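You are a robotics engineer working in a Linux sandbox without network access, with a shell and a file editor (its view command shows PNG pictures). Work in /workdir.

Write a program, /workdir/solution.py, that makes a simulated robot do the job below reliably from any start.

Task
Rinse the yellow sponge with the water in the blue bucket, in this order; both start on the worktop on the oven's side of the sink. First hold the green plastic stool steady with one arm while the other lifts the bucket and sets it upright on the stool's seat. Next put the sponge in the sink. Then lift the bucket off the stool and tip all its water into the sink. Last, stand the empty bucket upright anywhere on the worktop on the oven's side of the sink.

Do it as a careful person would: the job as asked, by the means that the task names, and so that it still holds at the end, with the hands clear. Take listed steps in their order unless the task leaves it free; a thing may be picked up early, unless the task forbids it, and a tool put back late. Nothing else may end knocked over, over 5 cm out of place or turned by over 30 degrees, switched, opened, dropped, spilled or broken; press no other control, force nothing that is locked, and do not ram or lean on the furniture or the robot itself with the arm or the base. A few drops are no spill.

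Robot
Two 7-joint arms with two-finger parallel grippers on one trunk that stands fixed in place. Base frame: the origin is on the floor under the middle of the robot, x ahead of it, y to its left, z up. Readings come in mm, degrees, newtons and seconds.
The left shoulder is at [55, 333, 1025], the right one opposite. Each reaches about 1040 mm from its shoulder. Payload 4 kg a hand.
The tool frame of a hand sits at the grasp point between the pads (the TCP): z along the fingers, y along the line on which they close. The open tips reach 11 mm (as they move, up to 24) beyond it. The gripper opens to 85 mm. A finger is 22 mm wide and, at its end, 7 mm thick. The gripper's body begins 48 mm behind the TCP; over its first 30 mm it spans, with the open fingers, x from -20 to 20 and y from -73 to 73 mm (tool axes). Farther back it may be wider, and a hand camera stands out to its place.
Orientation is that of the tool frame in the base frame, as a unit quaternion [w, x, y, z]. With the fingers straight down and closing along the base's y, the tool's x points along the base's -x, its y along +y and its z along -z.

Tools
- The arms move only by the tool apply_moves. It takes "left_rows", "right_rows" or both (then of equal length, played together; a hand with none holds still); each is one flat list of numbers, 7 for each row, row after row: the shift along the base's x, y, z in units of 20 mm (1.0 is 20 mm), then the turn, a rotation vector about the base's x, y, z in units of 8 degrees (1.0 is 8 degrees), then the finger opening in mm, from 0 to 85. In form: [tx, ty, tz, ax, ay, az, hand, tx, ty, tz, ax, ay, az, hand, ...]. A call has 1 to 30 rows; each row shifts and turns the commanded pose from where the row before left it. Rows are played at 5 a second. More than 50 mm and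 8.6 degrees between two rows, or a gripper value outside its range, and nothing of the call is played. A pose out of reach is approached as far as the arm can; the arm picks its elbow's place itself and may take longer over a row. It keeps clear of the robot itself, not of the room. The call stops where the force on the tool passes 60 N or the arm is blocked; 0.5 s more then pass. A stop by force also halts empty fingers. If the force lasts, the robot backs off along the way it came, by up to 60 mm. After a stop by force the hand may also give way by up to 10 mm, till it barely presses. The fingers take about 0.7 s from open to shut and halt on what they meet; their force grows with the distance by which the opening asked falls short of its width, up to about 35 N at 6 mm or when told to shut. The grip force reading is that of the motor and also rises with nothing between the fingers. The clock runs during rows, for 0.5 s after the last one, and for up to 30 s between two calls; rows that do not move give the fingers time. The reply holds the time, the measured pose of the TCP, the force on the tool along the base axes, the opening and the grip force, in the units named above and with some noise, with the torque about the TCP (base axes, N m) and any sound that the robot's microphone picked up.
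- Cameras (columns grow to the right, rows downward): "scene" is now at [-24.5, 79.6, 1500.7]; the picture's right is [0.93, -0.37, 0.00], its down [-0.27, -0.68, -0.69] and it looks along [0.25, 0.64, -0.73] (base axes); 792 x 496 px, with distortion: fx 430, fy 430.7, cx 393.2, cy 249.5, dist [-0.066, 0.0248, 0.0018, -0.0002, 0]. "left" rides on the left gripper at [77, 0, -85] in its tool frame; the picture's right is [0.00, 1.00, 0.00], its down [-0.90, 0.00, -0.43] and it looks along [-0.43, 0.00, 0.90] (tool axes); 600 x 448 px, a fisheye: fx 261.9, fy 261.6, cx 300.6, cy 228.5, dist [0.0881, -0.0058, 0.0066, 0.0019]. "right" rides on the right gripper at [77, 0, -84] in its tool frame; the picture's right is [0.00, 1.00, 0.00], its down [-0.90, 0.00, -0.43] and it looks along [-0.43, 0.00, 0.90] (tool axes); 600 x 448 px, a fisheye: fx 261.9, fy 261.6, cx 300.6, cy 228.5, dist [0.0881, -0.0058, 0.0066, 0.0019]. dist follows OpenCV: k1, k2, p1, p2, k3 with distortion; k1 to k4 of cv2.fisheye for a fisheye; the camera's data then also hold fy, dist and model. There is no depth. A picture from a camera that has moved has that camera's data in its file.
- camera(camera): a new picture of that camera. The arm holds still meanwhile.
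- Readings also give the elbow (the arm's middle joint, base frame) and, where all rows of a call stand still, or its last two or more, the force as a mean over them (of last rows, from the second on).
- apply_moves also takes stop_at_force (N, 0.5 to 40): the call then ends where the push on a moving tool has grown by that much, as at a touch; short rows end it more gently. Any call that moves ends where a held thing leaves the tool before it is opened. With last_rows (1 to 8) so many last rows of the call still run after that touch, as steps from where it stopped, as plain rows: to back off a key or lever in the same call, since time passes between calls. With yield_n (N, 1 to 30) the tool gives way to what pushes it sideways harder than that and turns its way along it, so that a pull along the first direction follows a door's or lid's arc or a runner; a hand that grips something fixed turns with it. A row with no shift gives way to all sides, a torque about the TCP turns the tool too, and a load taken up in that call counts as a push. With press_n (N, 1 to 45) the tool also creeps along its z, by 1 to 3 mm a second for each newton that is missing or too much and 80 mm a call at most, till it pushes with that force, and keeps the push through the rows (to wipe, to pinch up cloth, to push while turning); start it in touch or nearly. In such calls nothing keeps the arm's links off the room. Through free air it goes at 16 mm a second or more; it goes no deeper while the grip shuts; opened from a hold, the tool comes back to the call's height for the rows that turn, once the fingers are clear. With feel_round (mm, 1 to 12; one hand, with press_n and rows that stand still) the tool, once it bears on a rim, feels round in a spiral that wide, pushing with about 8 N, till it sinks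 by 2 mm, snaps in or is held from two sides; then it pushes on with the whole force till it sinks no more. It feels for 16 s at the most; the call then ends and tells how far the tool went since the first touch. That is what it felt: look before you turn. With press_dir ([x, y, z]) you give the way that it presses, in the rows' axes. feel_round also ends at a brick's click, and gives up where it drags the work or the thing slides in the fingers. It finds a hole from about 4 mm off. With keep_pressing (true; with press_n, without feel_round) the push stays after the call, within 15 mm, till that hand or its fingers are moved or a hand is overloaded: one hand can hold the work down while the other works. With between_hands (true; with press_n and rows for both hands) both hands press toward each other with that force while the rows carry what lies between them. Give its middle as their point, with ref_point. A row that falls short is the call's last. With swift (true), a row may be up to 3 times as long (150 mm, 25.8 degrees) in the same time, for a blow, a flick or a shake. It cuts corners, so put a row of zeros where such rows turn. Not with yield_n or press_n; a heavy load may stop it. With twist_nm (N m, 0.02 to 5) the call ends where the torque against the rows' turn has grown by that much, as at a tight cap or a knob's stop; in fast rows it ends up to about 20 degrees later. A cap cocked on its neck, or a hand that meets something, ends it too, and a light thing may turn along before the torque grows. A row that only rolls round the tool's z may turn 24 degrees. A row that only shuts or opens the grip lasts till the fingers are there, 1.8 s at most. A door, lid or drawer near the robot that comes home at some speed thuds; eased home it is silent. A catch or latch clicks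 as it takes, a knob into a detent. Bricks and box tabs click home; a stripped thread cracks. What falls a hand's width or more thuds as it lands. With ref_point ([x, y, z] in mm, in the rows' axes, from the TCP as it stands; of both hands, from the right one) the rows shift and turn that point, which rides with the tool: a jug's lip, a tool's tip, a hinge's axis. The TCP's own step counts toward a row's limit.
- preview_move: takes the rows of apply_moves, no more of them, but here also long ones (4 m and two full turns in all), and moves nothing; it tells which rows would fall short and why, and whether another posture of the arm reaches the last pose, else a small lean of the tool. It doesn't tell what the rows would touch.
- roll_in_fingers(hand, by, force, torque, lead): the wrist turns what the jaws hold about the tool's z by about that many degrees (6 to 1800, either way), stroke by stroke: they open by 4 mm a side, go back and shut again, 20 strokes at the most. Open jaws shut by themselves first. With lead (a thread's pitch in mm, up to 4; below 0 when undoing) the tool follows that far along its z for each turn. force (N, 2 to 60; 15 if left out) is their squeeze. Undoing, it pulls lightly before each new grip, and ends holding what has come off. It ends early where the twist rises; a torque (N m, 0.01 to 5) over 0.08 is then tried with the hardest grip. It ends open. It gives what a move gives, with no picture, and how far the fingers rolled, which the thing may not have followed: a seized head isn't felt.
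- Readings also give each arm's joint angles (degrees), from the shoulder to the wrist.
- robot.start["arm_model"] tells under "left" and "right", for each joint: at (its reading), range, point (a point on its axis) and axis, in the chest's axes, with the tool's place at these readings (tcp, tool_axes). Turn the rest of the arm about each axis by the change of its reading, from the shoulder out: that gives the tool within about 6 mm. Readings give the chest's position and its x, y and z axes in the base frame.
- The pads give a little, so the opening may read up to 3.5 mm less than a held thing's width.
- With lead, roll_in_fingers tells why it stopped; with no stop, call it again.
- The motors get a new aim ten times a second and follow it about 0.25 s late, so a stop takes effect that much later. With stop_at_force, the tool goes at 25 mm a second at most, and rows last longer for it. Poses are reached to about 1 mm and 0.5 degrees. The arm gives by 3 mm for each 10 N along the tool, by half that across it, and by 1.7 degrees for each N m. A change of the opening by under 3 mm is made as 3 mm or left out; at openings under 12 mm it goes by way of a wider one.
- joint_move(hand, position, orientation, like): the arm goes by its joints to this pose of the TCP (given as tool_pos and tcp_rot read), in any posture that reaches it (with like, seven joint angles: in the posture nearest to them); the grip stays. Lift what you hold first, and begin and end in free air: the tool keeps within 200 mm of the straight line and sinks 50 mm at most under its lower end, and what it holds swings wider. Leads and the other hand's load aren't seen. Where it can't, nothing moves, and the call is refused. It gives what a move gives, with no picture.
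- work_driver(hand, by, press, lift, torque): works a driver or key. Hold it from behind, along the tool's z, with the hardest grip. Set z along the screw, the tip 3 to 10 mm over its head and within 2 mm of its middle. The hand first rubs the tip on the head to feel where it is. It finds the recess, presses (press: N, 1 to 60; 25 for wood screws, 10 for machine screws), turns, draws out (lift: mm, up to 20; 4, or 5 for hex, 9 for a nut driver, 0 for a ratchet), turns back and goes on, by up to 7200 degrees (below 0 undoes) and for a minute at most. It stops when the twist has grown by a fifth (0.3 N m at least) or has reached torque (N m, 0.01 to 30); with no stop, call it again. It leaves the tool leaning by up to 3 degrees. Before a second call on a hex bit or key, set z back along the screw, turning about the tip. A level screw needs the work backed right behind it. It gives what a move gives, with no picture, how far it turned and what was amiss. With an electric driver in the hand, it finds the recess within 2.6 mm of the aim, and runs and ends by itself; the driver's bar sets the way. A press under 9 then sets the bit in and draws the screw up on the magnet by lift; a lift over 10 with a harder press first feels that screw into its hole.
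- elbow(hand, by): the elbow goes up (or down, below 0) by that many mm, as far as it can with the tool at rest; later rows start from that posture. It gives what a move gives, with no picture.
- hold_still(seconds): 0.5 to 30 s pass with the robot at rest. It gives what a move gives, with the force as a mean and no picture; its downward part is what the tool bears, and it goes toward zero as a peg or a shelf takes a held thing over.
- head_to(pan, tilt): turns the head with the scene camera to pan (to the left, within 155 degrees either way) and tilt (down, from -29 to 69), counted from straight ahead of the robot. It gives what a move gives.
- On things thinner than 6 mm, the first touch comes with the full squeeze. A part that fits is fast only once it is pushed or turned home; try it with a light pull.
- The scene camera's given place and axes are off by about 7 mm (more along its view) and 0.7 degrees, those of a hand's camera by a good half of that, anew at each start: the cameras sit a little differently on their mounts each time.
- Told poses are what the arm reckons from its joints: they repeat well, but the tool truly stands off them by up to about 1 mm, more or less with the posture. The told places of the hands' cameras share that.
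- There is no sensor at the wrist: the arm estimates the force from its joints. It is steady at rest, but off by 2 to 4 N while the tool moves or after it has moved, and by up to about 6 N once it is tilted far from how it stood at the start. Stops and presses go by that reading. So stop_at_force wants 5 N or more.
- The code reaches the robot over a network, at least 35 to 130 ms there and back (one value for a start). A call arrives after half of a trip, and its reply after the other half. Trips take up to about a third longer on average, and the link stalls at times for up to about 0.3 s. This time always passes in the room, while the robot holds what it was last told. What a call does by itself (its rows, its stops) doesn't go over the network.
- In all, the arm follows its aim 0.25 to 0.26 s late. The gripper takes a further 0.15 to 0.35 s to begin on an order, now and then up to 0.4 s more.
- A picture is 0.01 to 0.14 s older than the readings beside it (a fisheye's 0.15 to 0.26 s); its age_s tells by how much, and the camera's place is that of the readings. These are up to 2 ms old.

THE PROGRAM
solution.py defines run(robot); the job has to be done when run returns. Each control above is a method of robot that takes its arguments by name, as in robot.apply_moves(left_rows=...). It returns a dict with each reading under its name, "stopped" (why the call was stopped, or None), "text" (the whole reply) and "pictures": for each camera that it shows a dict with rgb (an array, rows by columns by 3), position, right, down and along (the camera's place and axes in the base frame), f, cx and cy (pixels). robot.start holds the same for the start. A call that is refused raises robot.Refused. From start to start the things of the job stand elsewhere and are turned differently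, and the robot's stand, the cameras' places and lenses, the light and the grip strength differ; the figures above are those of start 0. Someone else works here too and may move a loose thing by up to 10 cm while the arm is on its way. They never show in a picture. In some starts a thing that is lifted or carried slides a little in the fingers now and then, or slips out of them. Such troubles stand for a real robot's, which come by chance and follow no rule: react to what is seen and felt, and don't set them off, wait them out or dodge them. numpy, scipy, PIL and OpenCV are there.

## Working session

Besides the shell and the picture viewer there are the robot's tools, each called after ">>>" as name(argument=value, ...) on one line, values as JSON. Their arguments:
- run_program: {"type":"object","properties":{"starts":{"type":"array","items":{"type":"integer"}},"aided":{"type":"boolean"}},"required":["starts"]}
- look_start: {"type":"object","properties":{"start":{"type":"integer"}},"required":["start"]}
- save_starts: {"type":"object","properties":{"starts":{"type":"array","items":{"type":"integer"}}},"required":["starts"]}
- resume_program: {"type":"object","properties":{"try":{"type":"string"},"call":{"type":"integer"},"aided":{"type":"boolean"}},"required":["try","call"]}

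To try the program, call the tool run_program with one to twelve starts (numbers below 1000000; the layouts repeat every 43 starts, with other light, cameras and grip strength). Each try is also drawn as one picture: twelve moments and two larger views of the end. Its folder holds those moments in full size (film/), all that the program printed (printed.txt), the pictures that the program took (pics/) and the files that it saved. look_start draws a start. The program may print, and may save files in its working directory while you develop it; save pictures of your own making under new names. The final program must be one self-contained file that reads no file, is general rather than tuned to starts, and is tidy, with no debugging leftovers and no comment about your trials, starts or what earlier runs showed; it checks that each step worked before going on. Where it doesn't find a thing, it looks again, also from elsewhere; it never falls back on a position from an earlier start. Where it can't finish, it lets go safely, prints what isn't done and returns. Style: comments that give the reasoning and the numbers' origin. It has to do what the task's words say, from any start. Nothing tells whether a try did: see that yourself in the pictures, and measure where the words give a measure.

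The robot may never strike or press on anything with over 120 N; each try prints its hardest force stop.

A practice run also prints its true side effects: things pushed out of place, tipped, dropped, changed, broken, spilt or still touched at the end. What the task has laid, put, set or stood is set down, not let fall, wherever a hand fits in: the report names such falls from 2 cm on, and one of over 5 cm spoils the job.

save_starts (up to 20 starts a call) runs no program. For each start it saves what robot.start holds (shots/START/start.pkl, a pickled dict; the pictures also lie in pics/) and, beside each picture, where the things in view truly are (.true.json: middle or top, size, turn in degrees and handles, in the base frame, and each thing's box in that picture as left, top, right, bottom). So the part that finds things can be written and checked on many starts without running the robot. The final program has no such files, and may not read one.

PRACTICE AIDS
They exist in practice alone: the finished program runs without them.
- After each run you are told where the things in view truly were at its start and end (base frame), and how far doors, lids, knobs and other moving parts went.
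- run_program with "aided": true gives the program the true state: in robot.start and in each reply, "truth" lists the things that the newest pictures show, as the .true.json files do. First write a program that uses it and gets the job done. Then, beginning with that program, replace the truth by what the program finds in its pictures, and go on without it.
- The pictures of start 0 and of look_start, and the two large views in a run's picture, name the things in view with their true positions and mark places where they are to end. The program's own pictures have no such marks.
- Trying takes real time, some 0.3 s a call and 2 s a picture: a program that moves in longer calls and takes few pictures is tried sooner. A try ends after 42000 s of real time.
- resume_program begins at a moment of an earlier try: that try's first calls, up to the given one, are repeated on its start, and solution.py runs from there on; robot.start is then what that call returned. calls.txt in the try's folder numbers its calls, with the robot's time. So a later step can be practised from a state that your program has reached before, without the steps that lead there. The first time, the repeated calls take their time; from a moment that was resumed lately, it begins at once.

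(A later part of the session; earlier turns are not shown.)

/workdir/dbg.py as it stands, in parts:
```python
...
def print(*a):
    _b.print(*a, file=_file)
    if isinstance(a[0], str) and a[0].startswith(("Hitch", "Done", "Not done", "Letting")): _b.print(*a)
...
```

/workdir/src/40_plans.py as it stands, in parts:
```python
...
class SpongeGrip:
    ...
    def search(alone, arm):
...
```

```bash
cd /workdir && grep "GRIP\|none" runs/024_start57/log.txt; sed -n '/PLAN pour/,$p' runs/024_start57/log.txt | cut -c1-150
```

```text
none 0
none 2
GRIP 3 lean/flip (18, -1) depth 42.799999999999955 planned 30.0 [-2.9, -1.3, 3.5] [0.06, -0.32, -0.17]
none 4
GRIP 5 lean/flip (33, -1) depth 35.09999999999991 planned 30.0 [-0.7, -0.5, 0.0] [0.19, -0.02, -0.1]
GRIP 6 lean/flip (45, 1) depth 24.59999999999991 planned 24.0 [0.8, -0.7, -1.7] [0.13, 0.07, -0.01]
GRIP 7 lean/flip (45, -1) depth 24.40000000000009 planned 24.0 [0.2, 0.5, 1.0] [0.07, -0.04, -0.24]
GRIP 10 lean/flip (54, 1) depth 19.799999999999955 planned 19.5 [0.1, -2.9, -1.8] [0.3, -0.06, 0.25]
GRIP 11 lean/flip (54, -1) depth 19.59999999999991 planned 19.5 [-1.2, 1.6, 1.7] [-0.28, -0.18, -0.4]
   PLAN pour 21s left sc 15 rooms [39, 40, 40] scores [27, 34, 38] grip 6
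   #63 recheck bucket [339, 596] y0 err [0, -2] -2 [h265 seen 618 stray 0.00 firm 89]
 160.5 #64  reach 0  free off [1, -1, -1] F [-2.3, -0.4, -1.5] w 60.5 q [-7, -28, 44, 101, -23, 84, 80] | b [339, 598, 1042] y3 t0 st [482, 108] 128 s
 164.4 #65  reach 1 14 free off [0, 0, 0] F [-1.5, -2.5, -1.3] w 60.5 q [-5, -28, 51, 115, -23, 72, 90] | b [339, 598, 1042] y3 t0 st [482, 108] 128 s
 166.4 #66  grip 0 F [0.7, -1.3, 1.2] w 9.5 q [-4, -28, 51, 115, -23, 72, 90] | b [335, 597, 1042] y4 t0 st [482, 108] 128 sp [323, 1027, 926]
 168.1 #67  reach 2  free off [0, 0, -1] F [-1.9, -0.8, -5.5] w 9.5 q [20, -13, 85, 95, -32, 94, 88] | b [346, 615, 1063] y5 t14 st [482, 108] 128 sp 
 169.9 #68  reach 3  free off [0, 1, 1] F [-1.4, 1.0, -6.0] w 9.5 q [63, -28, 111, 72, -23, 104, 62] | b [357, 635, 1075] y7 t28 st [482, 108] 128 sp 
 171.2 #69  reach 4  free off [0, -1, -3] F [-1.4, -2.9, -13.5] w 8.5 q [67, -29, 111, 62, -25, 111, 55] | b [347, 605, 1114] y11 t39 st [482, 108] 12
 172.4 #70  weight 14.3 F [-2.6, -0.2, -14.3] w 8.5 q [67, -29, 111, 62, -25, 111, 55] | b [345, 602, 1113] y12 t40 st [482, 108] 128 sp [323, 1027, 9
 172.4 #70 == lift_bucket | b [345, 602, 1113] y12 t40 st [482, 108] 128 sp [323, 1027, 926]
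   carry route 3 stops, rooms min [70, 53, 31] ends [152, 53, 31] [77, 72, 75] 0s
 179.9 #73  weight 15.1 F [-0.1, -2.4, -15.1] w 8.0 q [-4, 1, 11, 86, -24, 49, 1] | b [602, 400, 1084] y50 t40 st [482, 108] 128 sp [323, 1027, 926]
 183.6 #75  weight 15.2 F [-1.3, -0.7, -15.2] w 8.5 q [-38, 5, -8, 87, -54, 64, 24] | b [595, 378, 1089] y44 t49 st [482, 108] 128 sp [323, 1027, 926]
 186.6 #77  weight 14.7 F [0.8, -1.9, -14.7] w 9.5 q [-51, 21, -9, 77, -63, 85, 32] | b [581, 414, 1079] y44 t59 st [482, 108] 128 sp [323, 1027, 926]
 189.2 #79  weight 15.5 F [0.9, -2.1, -15.5] w 11.2 q [-56, 34, -8, 66, -65, 93, 32] | b [590, 495, 1045] y46 t61 st [482, 108] 128 sp [323, 1027, 926
 191.6 #81  weight 11.4 F [1.1, -1.0, -11.4] w 9.5 q [-59, 44, -8, 55, -68, 99, 27] | b [595, 523, 1039] y58 t72 st [482, 108] 128 sp [323, 1027, 926]
 194.7 #82  weight 10.7 F [1.2, -0.9, -10.7] w 9.5 q [-59, 44, -8, 55, -68, 99, 27] | b [595, 522, 1039] y58 t72 st [482, 108] 128 sp [323, 1027, 926]
 197.7 #83  weight 11.0 F [1.3, -0.9, -11.0] w 9.5 q [-59, 44, -8, 55, -68, 99, 27] | b [595, 522, 1039] y58 t72 st [482, 108] 128 sp [323, 1027, 926]
 200.3 #85  weight 8.7 F [0.7, -1.8, -8.7] w 9.2 q [-61, 57, -9, 37, -70, 105, 17] | b [600, 560, 1032] y71 t81 st [482, 108] 128 sp [323, 1027, 926]
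 203.4 #86  weight 8.1 F [0.8, -2.0, -8.1] w 9.2 q [-61, 57, -9, 37, -71, 105, 17] | b [600, 560, 1032] y71 t81 st [482, 108] 128 sp [323, 1027, 926]
 206.4 #87  weight 8.0 F [0.7, -1.9, -8.0] w 9.2 q [-61, 57, -9, 38, -71, 105, 17] | b [601, 560, 1032] y71 t81 st [482, 108] 128 sp [323, 1027, 926]
 208.9 #89  weight 6.6 F [0.8, -0.9, -6.6] w 9.2 q [-63, 62, -12, 30, -76, 103, 5] | b [616, 582, 1069] y-268 t90 st [482, 108] 128 sp [323, 1027, 926
 212.0 #90  weight 6.5 F [1.0, -0.7, -6.5] w 9.2 q [-63, 62, -12, 30, -76, 103, 5] | b [616, 582, 1069] y-268 t90 st [482, 108] 128 sp [323, 1027, 926
 215.1 #92  weight 7.8 F [-0.6, -0.6, -7.8] w 9.2 q [-67, 67, -15, 26, -81, 100, -4] | b [631, 612, 1102] y-241 t102 st [482, 108] 128 sp [323, 1027, 
 218.1 #93  weight 7.6 F [-0.7, -0.7, -7.6] w 9.2 q [-67, 67, -15, 26, -81, 100, -4] | b [631, 612, 1102] y-241 t102 st [482, 108] 128 sp [323, 1027, 
 221.2 #94  weight 7.7 F [-0.9, -0.5, -7.7] w 9.2 q [-67, 67, -15, 26, -81, 100, -4] | b [631, 612, 1102] y-241 t102 st [482, 108] 128 sp [323, 1027, 
 229.3 #98 == pour | b [613, 380, 1076] y52 t46 st [482, 108] 128 sp [323, 1027, 926]
   carry route 3 stops, rooms min [39, 53, 67] ends [78, 74, 73] [81, 53, 75] 0s
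 237.5 #101  weight 3.2 F [-0.9, 1.4, -3.2] w 8.0 q [-112, -31, -19, 100, -28, 63, -8] | b [204, 656, 1099] y-229 t46 st [482, 108] 128 sp [323, 1027,
 239.5 #102  reach 3 7 TOUCH off [0, 0, 20] F [-1.7, -0.1, -2.7] w 8.0 q [-111, -31, -19, 104, -29, 59, -7] | b [205, 655, 1076] y-229 t46 st [482, 10
 244.5 #103  reach 2 18 free off [0, 0, 40] F [-2.6, 1.7, 0.7] w 8.0 q [-132, -34, -53, 91, -19, 64, -23] | b [264, 656, 1076] y-234 t30 st [482, 108]
 250.1 #104  reach 1 18 free off [0, 0, 20] F [-1.4, 0.0, 0.8] w 8.8 q [-148, -46, -76, 85, -19, 66, -27] | b [280, 650, 1043] y-237 t0 st [482, 108] 
 251.3 #105  reach 1 14 TOUCH off [0, 0, 20] F [-2.6, 1.1, 3.1] w 8.8 q [-148, -46, -76, 85, -19, 66, -27] | b [280, 651, 1042] y-237 t0 st [482, 108]
 254.8 #107  reach 0  free off [-1, 0, -1] F [-1.7, 1.4, 1.9] w 60.5 q [-153, -42, -76, 72, -18, 76, -27] | b [280, 651, 1042] y-237 t0 st [482, 108] 
 256.5 #108 == set_bucket_down | b [280, 651, 1042] y-237 t0 st [482, 108] 128 sp [323, 1027, 926]
```

```bash
cd /workdir
cat > t38.py <<'E'
import re,glob,sys
L=[(l,f) for l in (0,18,33,45,-18,54) for f in (1,-1)]
rows=[]
for f in sorted(glob.glob(sys.argv[1] if len(sys.argv)>1 else 'runs/0[2-9]*/log.txt')):
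    g=None
    for l in open(f):
        m=re.search(r'PLAN (hold|pour).*grip (\d+)',l)
        if m: g=(m[1],int(m[2]))
        w=re.search(r' w ([\d.]+)',l); t=re.search(r' t(\d+)',l)
        if ' grip 0 ' in l: w0=w[1]
        if '== lift_bucket' in l: w1=w[1]; t1=t and t[1]; F=re.search(r'F',l)
        if ' reach 3 7' in l: e3=re.search(r'off \[.*?(-?\d+)\]',l)[1]; t3=t and t[1]; w3=w[1]
        if ' reach 1 14' in l: e1=re.search(r'off \[.*?(-?\d+)\]',l)[1]
        if '== set_bucket_down' in l and g: rows.append((L[g[1]],g[0],f[5:-8],'w',w0,w1,w3,'t',t1,t3,'extra',e3,e1))
for r in sorted(rows): print(*r)
E
python3 t38.py
```

```text
Traceback (most recent call last):
  File "/workdir/t38.py", line 11, in <module>
    if '== lift_bucket' in l: w1=w[1]; t1=t and t[1]; F=re.search(r'F',l)
                                 ~^^^
TypeError: 'NoneType' object is not subscriptable
```

```bash
cd /workdir && sed -i "s/if '== lift_bucket' in l: w1=w\[1\]; t1=t and t\[1\]; F=re.search(r'F',l)/if ' reach 4 ' in l: w1=w[1]; t1=t and t[1]/" t38.py && python3 t38.py
```

```text
(-18, -1) hold 021_start74 w 14.5 8.4 7.6 t 36 44 extra 27 26
(-18, 1) pour 021_start80 w 13.6 13.6 6.8 t 31 31 extra -2 3
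(18, -1) hold 021_start44 w 14.1 6.8 6.8 t 35 35 extra 4 5
(18, -1) hold 021_start80 w 10.3 7.9 7.3 t 36 36 extra 5 5
(18, -1) hold 023_start49 w 13.9 8.3 6.8 t 37 36 extra 5 6
(18, -1) hold 023_start54 w 11.6 6.8 7.3 t 36 35 extra 1 4
(18, -1) hold 023_start57 w 14.0 8.5 8.8 t 36 37 extra 8 6
(18, -1) hold 023_start60 w 13.1 12.9 8.1 t 30 37 extra 7 8
(18, -1) pour 020_start8 w 15.6 8.4 8.4 t 36 34 extra 4 4
(18, -1) pour 021_start44 w 9.1 8.4 7.6 t 37 37 extra 13 12
(18, -1) pour 023_start91 w 13.7 7.6 7.6 t 37 38 extra 13 11
(18, 1) hold 023_start43 w 13.6 7.6 7.6 t 38 41 extra 21 20
(18, 1) hold 023_start62 w 9.5 8.4 8.4 t 37 35 extra 3 4
(18, 1) hold 023_start65 w 9.3 8.4 8.7 t 37 38 extra 13 12
(18, 1) pour 020_start30 w 13.1 7.7 7.7 t 36 32 extra -1 3
(18, 1) pour 021_start70 w 13.6 7.5 7.5 t 37 37 extra 8 8
(18, 1) pour 023_start43 w 14.0 7.1 6.9 t 36 35 extra 2 2
(33, -1) hold 020_start42 w 16.8 8.8 8.8 t 37 36 extra 4 4
(33, -1) hold 020_start8 w 14.7 14.7 8.1 t 29 37 extra 5 5
(33, -1) hold 021_start47 w 10.0 8.4 8.4 t 39 37 extra 5 5
(33, -1) hold 021_start84 w 15.8 7.9 7.9 t 35 33 extra 1 2
(33, -1) hold 023_start75 w 13.5 14.3 12.7 t 31 30 extra -4 3
(33, -1) pour 021_start29 w 10.5 8.9 8.9 t 37 35 extra 2 2
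(33, -1) pour 021_start47 w 16.4 9.2 9.6 t 39 40 extra 17 16
(33, -1) pour 021_start47 w 9.2 8.0 8.0 t 37 35 extra 3 3
(33, -1) pour 021_start84 w 15.5 7.9 6.9 t 35 34 extra 2 2
(33, -1) pour 023_start49 w 8.3 7.7 7.7 t 38 33 extra 0 3
(33, -1) pour 023_start75 w 7.3 6.8 6.8 t 36 32 extra -2 3
(33, 1) hold 020_start30 w 8.3 7.7 7.7 t 37 35 extra 2 4
(33, 1) hold 020_start30 w 9.9 8.3 8.3 t 38 37 extra 5 4
(33, 1) hold 021_start56 w 16.1 8.4 8.4 t 36 34 extra 2 2
(33, 1) hold 021_start70 w 8.8 8.8 8.8 t 37 36 extra 5 5
(33, 1) pour 021_start56 w 9.6 8.4 8.4 t 35 34 extra 1 2
(33, 1) pour 021_start74 w 14.5 7.6 8.0 t 37 41 extra 23 20
(33, 1) pour 023_start60 w 13.1 7.6 7.6 t 38 34 extra 0 3
(33, 1) pour 023_start62 w 8.4 7.6 7.6 t 37 34 extra 0 2
(33, 1) pour 023_start65 w 9.9 8.4 8.4 t 38 36 extra 5 4
(45, -1) hold 021_start48 w 12.1 9.9 9.7 t 40 38 extra 3 4
(45, -1) hold 023_start91 w 11.2 9.1 8.0 t 38 40 extra 11 11
(45, -1) pour 020_start42 w 11.2 9.5 8.0 t 39 43 extra 18 15
(45, -1) pour 023_start53 w 10.8 8.5 5.2 t 52 45 extra 42 -9
(45, 1) hold 020_start28 w 12.4 10.0 10.0 t 40 39 extra 5 2
(45, 1) pour 020_start28 w 12.0 10.0 9.6 t 39 38 extra 3 1
(45, 1) pour 023_start54 w 13.2 10.0 9.2 t 42 38 extra 30 30
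(45, 1) pour 024_start57 w 9.5 8.5 8.0 t 39 46 extra 20 20
(54, -1) hold 021_start29 w 13.2 10.5 10.5 t 41 41 extra 4 7
(54, -1) hold 023_start53 w 12.8 10.8 10.8 t 45 43 extra 7 12
```

```bash
cd /workdir && wc -l src/*.py && cat build.sh && ls runs | tail -20
```

```text
   209 src/10_arms.py
   249 src/20_room.py
   172 src/30_search.py
   505 src/40_plans.py
   148 src/50_body.py
   355 src/60_sight.py
   147 src/65_eyes.py
   345 src/70_job.py
  2130 total
#!/bin/bash
cd /workdir
if [ "$1" = final ]; then cat src/*.py > solution.py; else cat src/*.py dbg.py > solution.py; fi
python3 -c "import ast;ast.parse(open('solution.py').read())" && wc -l solution.py
021_start48
021_start56
021_start70
021_start74
021_start80
021_start84
022_start47
023_start43
023_start49
023_start53
023_start54
023_start57
023_start59
023_start60
023_start62
023_start63
023_start65
023_start75
023_start91
024_start57
```

```bash
cd /workdir && cat src/70_job.py
```

```text
# ----------------------------------------------------------------------------
# The job. Every step begins by looking, so that it can be tried again from
# whatever state a hitch has left.
# ----------------------------------------------------------------------------
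def best_of(options, what):
    """The first of the options, which come best first."""
    for option in options:
        return option
    raise Hitch(f"no way was found to {what}")


class Job:
    TRIES = 5
    GUARD = 14      # N: well over the 6 N by which the force estimate may stray
    NUDGE = 25      # mm by which a stroke may be shifted without planning anew; it has up to 40 of room

    def __init__(self, robot):
        self.body = Body(robot)
        self.scene, self.eyes = self.body.scene, Eyes(self.body)
        self.ways_out = {}      # for an arm at a thing: its stroke, the stages that lead away, the opening
        self.carried = None     # the arm and the grip that hold the bucket
        self.doubted = {}       # the measured places of things that the last look did not bear out
        self.stool_home = None  # where the stool stood, if it had to be drawn aside
        self.relayed = self.poured = False

    def work(self):
        steps = [("find the sink", self.eyes.survey),
                 ("set the bucket on the held stool", self.bucket_to_stool),
                 ("put the sponge in the sink", self.sponge_to_sink),
                 ("tip the water into the sink and stand the bucket on the worktop", self.empty_bucket),
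                 ("leave the stool where it stood", self.stool_back)]
        for index, (_, step) in enumerate(steps):
            if not self.persist(step):
                print("Not done: " + "; ".join(text for text, _ in steps[index:]) + ".")
                return
        print("Done.")

    def persist(self, step):
        """Try a step till it works, with the hands free after each try; tells whether it did."""
        for _ in range(self.TRIES):
            try:
                step()
                return True
            except (Hitch, self.body.robot.Refused) as hitch:
                print(f"Hitch: {hitch}.")
            try:
                self.let_go()
            except (Hitch, self.body.robot.Refused) as hitch:
                print(f"Letting go is not safe: {hitch}.")
                break
        return False

    # --- Going to things and leaving them ---
    def approach(self, arm, stroke, name, opening):
        """Go to the start of a stroke and look again; gives the stroke fitted to where the thing is now."""
        space, view = Mover(self.scene, arm, 85).swept(stroke.q), None
        if other_arm(arm) not in self.ways_out:
            self.body.make_way(other_arm(arm), space)
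        self.body.grip(arm, opening)
        if not self.body.travel_empty(arm, stroke.q[0]):
            raise Hitch(f"no route leads to the {name}")
        if name == "stool":     # this hand would see it only from the side, so the other one looks from above
            view = self.eyes.look_closely(name, self.eyes.targets(name)[0], [other_arm(arm)], reserved=space)
        before, now = getattr(self.scene, name), self.eyes.recheck(name, view or self.eyes.take(arm.name))
        fitted = now and stroke._replace(p=now.to_base(before.to_local(stroke.p)),
                                         R=rot_z(now.yaw - before.yaw) @ stroke.R)
        if now and length(fitted.p[1] - stroke.p[1]) < self.NUDGE and abs(now.yaw - before.yaw) < 12 * DEG:
            if name != "stool":     # two looks at the stool differ by about as much as either is off
                stroke = fitted
                self.body.reach(arm, stroke, 0)
        elif name not in self.doubted or self.doubted[name].gap(before) > 15:
            # Two measurements that agree count for more than this partial view.
            self.doubted[name] = before
            if now and now.gap(before) < 150:
                self.scene.put(name, now, self.scene.height(name))
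            raise Hitch(f"the {name} does not show where it was")
        self.ways_out[arm] = stroke, [0], opening
        return stroke

    def withdraw(self, arm):
        stroke, stages, opening = self.ways_out.pop(arm)
        self.body.grip(arm, opening)
        for stage in stages:
            self.body.reach(arm, stroke, stage)
        self.body.grip(arm, 85)

    def let_go(self):
        """Stand the bucket down if it is still in the hand, then take both hands away."""
        if self.carried and self.holds_bucket():
            self.stand_bucket_somewhere()
        for arm in list(self.ways_out)[::-1]:
            self.withdraw(arm)
        for arm in ARMS.values():
            self.body.grip(arm, 85)

    # --- The bucket ---
    def holds_bucket(self):
        """The pinched wall reads 6 mm or more. If it has gone, it is taken to stand where it was let fall."""
        arm, grip = self.carried
        self.body.weight(arm)
        if self.body.width(arm) > 2.5:
            return True
        p, R = self.body.pose(arm)
        self.carried, self.scene.bucket = None, grip.standing(p, R)
        self.ways_out[arm] = Stroke(0, 0, [self.scene.q[arm.name]], [p + 30 * UP], [R]), [], 85
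        return False

    def lift_bucket(self, chain):
        arm, body = chain.arm, self.body
        stroke = self.approach(arm, chain.strokes[0], "bucket", 60)
        if not body.reach(arm, stroke, 1, guard=self.GUARD):
            raise Hitch("the fingers met the bucket's rim")
        if not 2.5 < body.grip(arm, 0) < 30:        # wall alone 6 to 14 mm, with the bail's wire up to 25
            raise Hitch("the jaws are not on the bucket's wall")
        del self.ways_out[arm]
        self.carried = arm, chain.grip
        free = all(body.reach(arm, stroke, stage) for stage in (2, 3, 4))
        if not (self.holds_bucket() and free):
            raise Hitch("the bucket did not come up")

    def set_bucket_down(self, stroke, z, route=None):
        """Put the far edge of its foot down and roll it upright, by feel: it may have slid in the jaws."""
        (arm, grip), body = self.carried, self.body
        if not body.travel(grip.carrier(self.scene, arm), stroke.q[-1], route):
            raise Hitch("no route leads to the bucket's place")
        if not self.holds_bucket():
            raise Hitch("the bucket slipped out")
        body.reach(arm, stroke, 3, -12 * UP, guard=7)
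        extra = np.clip(body.pose(arm)[0][2] - stroke.p[3][2], 0, 35)
        for stage, share in ((2, 2), (1, 1)):       # having slid, it also hangs steeper and needs a higher arc
            while not body.reach(arm, stroke, stage, share * extra * UP, guard=18):
                extra += 6
                if extra > 70 or not self.holds_bucket():
                    raise Hitch("the bucket jammed or slipped out as it was rolled upright")
        for _ in range(5):      # till the hand sinks no more: then the whole foot bears
            height = body.pose(arm)[0][2]
            if body.reach(arm, stroke, 1, -8 * UP, guard=self.GUARD) or height - body.pose(arm)[0][2] < 3:
                break
        self.carried = None
        self.scene.put("bucket", grip.standing(*body.pose(arm)), z)
        self.ways_out[arm] = stroke, [0], 60
        self.withdraw(arm)

    def stand_bucket_somewhere(self):
        """On the worktop if the arm can get there as it holds the bucket, else on the stool."""
        arm, grip = self.carried
        now = self.scene.q[arm.name]
        for family, z in ((worktop_landings, WORKTOP_Z), (seat_landings, SEAT_Z)):
            for stroke in sorted(family(self.scene, arm, grip, np.sign(now[5])),
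                                 key=lambda stroke: 0.01 * sweep(stroke.q[-1], now) - stroke.score)[:4]:
                route = find_route(grip.carrier(self.scene, arm), now, stroke.q[-1])
                if route:
                    return self.set_bucket_down(stroke, z, route)
        raise Hitch("no place for the bucket is within reach")

    def confirm_bucket(self, z, where):
        self.eyes.measure("bucket")
        if self.scene.bucket_z != z:
            raise Hitch(f"the bucket does not stand on the {where}")

    # --- First: hold the stool, and set the bucket on it ---
    def take_leg(self, arm, stroke):
        stroke = self.approach(arm, stroke, "stool", 85)
        if not (self.body.reach(arm, stroke, 2, guard=self.GUARD) and 35 < self.body.grip(arm, 0) < 62):
            raise Hitch("the jaws are not on the stool's leg")      # which is 51 mm wide there

    def hold_stool(self, hold):
        arm, body = hold.arm, self.body
        if not hold.pressing:
            return self.take_leg(arm, hold.stroke)
        stroke = self.approach(arm, hold.stroke, "stool", 0)
        if body.reach(arm, stroke, -1, guard=8) and body.reach(arm, stroke, -1, -20 * UP, guard=8):
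            raise Hitch("the fingertips did not meet the seat")
        body.rows(arm, np.zeros((10, 6)), press_n=12, press_dir=[0, 0, -1], keep_pressing=True)
        if body.weight(arm) > -6:
            raise Hitch("the fingertips do not bear on the seat")

    def draw_stool(self, draw):
        """It slides at 2 N, but its feet may catch. Wherever it stops, the fingers leave the leg straight back."""
        arm, stroke = draw.arm, draw.stroke
        self.stool_home = self.stool_home or self.scene.stool
        self.take_leg(arm, stroke)
        any(self.body.reach(arm, stroke, 3, guard=20) for _ in range(3))
        p = self.body.pose(arm)[0]
        left_over = p - stroke.p[3]
        self.scene.stool = Place(*(self.scene.stool.origin + p - stroke.p[2])[:2], self.scene.stool.yaw)
        self.ways_out[arm] = stroke._replace(p=stroke.p + left_over), [5], 85
        self.withdraw(arm)
        self.eyes.measure("stool")

    def relay_bucket(self):
        self.relayed = True
        self.eyes.measure("sponge")     # so as not to stand the bucket on it
        chain, routes = best_of(bucket_relays(self.scene), "bring the bucket within the other arm's reach")
        self.body.make_way(other_arm(chain.arm), chain_space(self.scene, chain, routes))
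        self.lift_bucket(chain)
        self.set_bucket_down(chain.strokes[1], WORKTOP_Z, routes[0])
        self.confirm_bucket(WORKTOP_Z, "worktop")

    def workable_hold(self):
        """The best way to hold the stool. Only if there is no safe one, the stool or the bucket is moved first."""
        for attempt in range(4):
            holds = stool_holds(self.scene)
            if attempt == 3 or (holds and holds[0].ease > 0):
                break
            draw = next(easing_draws(self.scene), None)
            if draw:
                self.draw_stool(draw)
            elif holds or self.relayed:
                break
            else:
                self.relay_bucket()
        return best_of(holds, "hold the stool and bring the bucket")

    def bucket_to_stool(self):
        self.eyes.measure("bucket")
        if self.scene.bucket_z == SEAT_Z:
            return
        self.eyes.measure("stool")
        hold = self.workable_hold()
        self.hold_stool(hold)
        chain, routes = next(routed(self.scene, [hold.chain]), None) or best_of(
            routed(self.scene, stool_chains(self.scene, hold.chain.arm)), "bring the bucket")
        self.lift_bucket(chain)
        self.set_bucket_down(chain.strokes[1], SEAT_Z, routes[0])
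        self.withdraw(hold.arm)
        self.confirm_bucket(SEAT_Z, "stool")

    # --- Next: the sponge ---
    def drag_sponge(self):
        drag = best_of(sponge_drags(self.scene), "reach the sponge")
        arm, body = drag.arm, self.body
        stroke = self.approach(arm, drag.stroke, "sponge", 85)      # half-shut jaws would hide it
        self.ways_out[arm] = stroke, [0], DRAG_OPENING
        body.grip(arm, DRAG_OPENING)
        if not body.reach(arm, stroke, 1, guard=self.GUARD):        # the dent takes 5 N
            raise Hitch("the fingertips met something firmer than the sponge")
        self.ways_out[arm] = stroke, [3], DRAG_OPENING
        body.reach(arm, stroke, 2, (body.pose(arm)[0][2] - stroke.p[1][2]) * UP, guard=20)
        self.scene.sponge = Place(*(self.scene.sponge.origin + stroke.p[2] - stroke.p[1])[:2], self.scene.sponge.yaw)
        self.withdraw(arm)
        self.eyes.measure("sponge")

    def sponge_to_sink(self):
        scene, body = self.scene, self.body
        self.eyes.measure("sponge")
        if scene.sponge_z == SINK_FLOOR_Z:
            return
        pour = best_of(pour_chains(scene), "pour")
        aim = stream_point(pour.grip, pour.strokes[1])
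        for drags in range(4):
            chains = sponge_chains(scene, aim)
            if (chains and chains[0].score > 5) or drags == 3:
                break
            self.drag_sponge()
        chain, routes = best_of(routed(scene, chains, alone=True), "carry the sponge")
        arm, grip, landing = chain.arm, chain.grip, chain.strokes[1]
        body.make_way(other_arm(arm), chain_space(scene, chain, routes))
        pick = self.approach(arm, chain.strokes[0], "sponge", grip.OPENING)
        if not body.reach(arm, pick, 1, guard=self.GUARD):
            raise Hitch("the fingers met the sponge's top")
        body.grip(arm, grip.squeeze)
        in_hand = self.eyes.sponge_share(arm)
        body.reach(arm, pick, 2)
        # Left lying, it would shrink to a third in the hand's picture.
        if self.eyes.sponge_share(arm) <= 0.5 * in_hand:
            raise Hitch("the sponge did not come up")
        self.ways_out[arm] = pick, [], grip.OPENING
        if not body.travel(grip.carrier(scene, arm), landing.q[0], routes[0]):
            body.reach(arm, pick, 1, guard=8)
            raise Hitch("no route leads to the sink")
        self.ways_out[arm] = landing, [1, 0], grip.OPENING
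        if body.reach(arm, landing, 1, guard=self.GUARD):
            body.reach(arm, landing, 2, -3 * UP, guard=7)
        self.withdraw(arm)
        scene.put("sponge", Place(*landing.p[2][:2]), SINK_FLOOR_Z)
        self.eyes.measure("sponge")
        if scene.sponge_z != SINK_FLOOR_Z:
            raise Hitch("the sponge is not in the sink")

    # --- Then: tip the water over it, and stand the bucket on the worktop ---
    def tip_to(self, stroke, stage):
        """Go on to a stage of the pour and wait till the bucket gets no lighter; tells whether it got there.

        The wrist is near its strength: it may lag, and so stop the move, till some water has run.
        """
        arm, body = self.carried[0], self.body
        for _ in range(2):
            free, weights = body.swing(arm, stroke.q[stage]), [np.inf, body.weight(arm)]
            while stage in POUR_WET and weights[-2] - weights[-1] > 0.15 and len(weights) < 20:
                weights.append(body.weight(arm, 2.5))
            if free:
                break
        return free

    def pour(self, stroke, route):
        (arm, grip), body = self.carried, self.body
        if not body.travel(grip.carrier(self.scene, arm), stroke.q[0], route):
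            raise Hitch("no route leads to the sink")
        if not self.holds_bucket():
            raise Hitch("the bucket slipped out")
        widest = body.width(arm) + 6        # pried jaws widen by 0.5 mm for each degree that the bucket lags
        for stage in range(1, len(stroke.q)):
            if not (self.tip_to(stroke, stage) and body.width(arm) < widest):
                break
        else:
            self.poured = body.is_at(arm, stroke.p[-1], stroke.R[-1])
        for earlier in range(stage - 1, -1, -1):
            if earlier not in POUR_PROPPED:
                body.move_joints(arm, stroke.q[earlier])
        if not self.poured:
            raise Hitch("the bucket was not emptied")

    def empty_bucket(self):
        scene = self.scene
        self.eyes.measure("bucket")
        if not (self.poured and scene.bucket_z == WORKTOP_Z):
            chain, routes = best_of(routed(scene, pour_chains(scene, scene.sponge.origin), alone=True), "pour")
            self.body.make_way(other_arm(chain.arm), chain_space(scene, chain, routes))
            self.lift_bucket(chain)
            self.pour(chain.strokes[1], routes[0])
            self.set_bucket_down(chain.strokes[2], WORKTOP_Z, routes[1])
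            self.confirm_bucket(WORKTOP_Z, "worktop")

    def stool_back(self):
        """If it was drawn aside. With the errors of two looks, 25 mm and 12 degrees stay inside 50 and 30."""
        scene, home = self.scene, self.stool_home
        if home is None:
            return
        self.eyes.measure("stool")
        for attempt in range(4):
            askew = wrap(home.yaw - scene.stool.yaw, np.pi / 2)
            if scene.stool.gap(home) < 25 and abs(askew) < 12 * DEG:
                return
            if attempt == 3:
                raise Hitch("the stool is not back in its place")
            # Aim 8 mm further from the cupboards, which it may have touched.
            aim = Place(*(home.origin - 8 * scene.kitchen.axes[:, 1])[:2], scene.stool.yaw + askew)
            self.draw_stool(best_of(stool_draws(scene, aim), "put the stool back"))


def run(robot):
    Job(robot).work()
```

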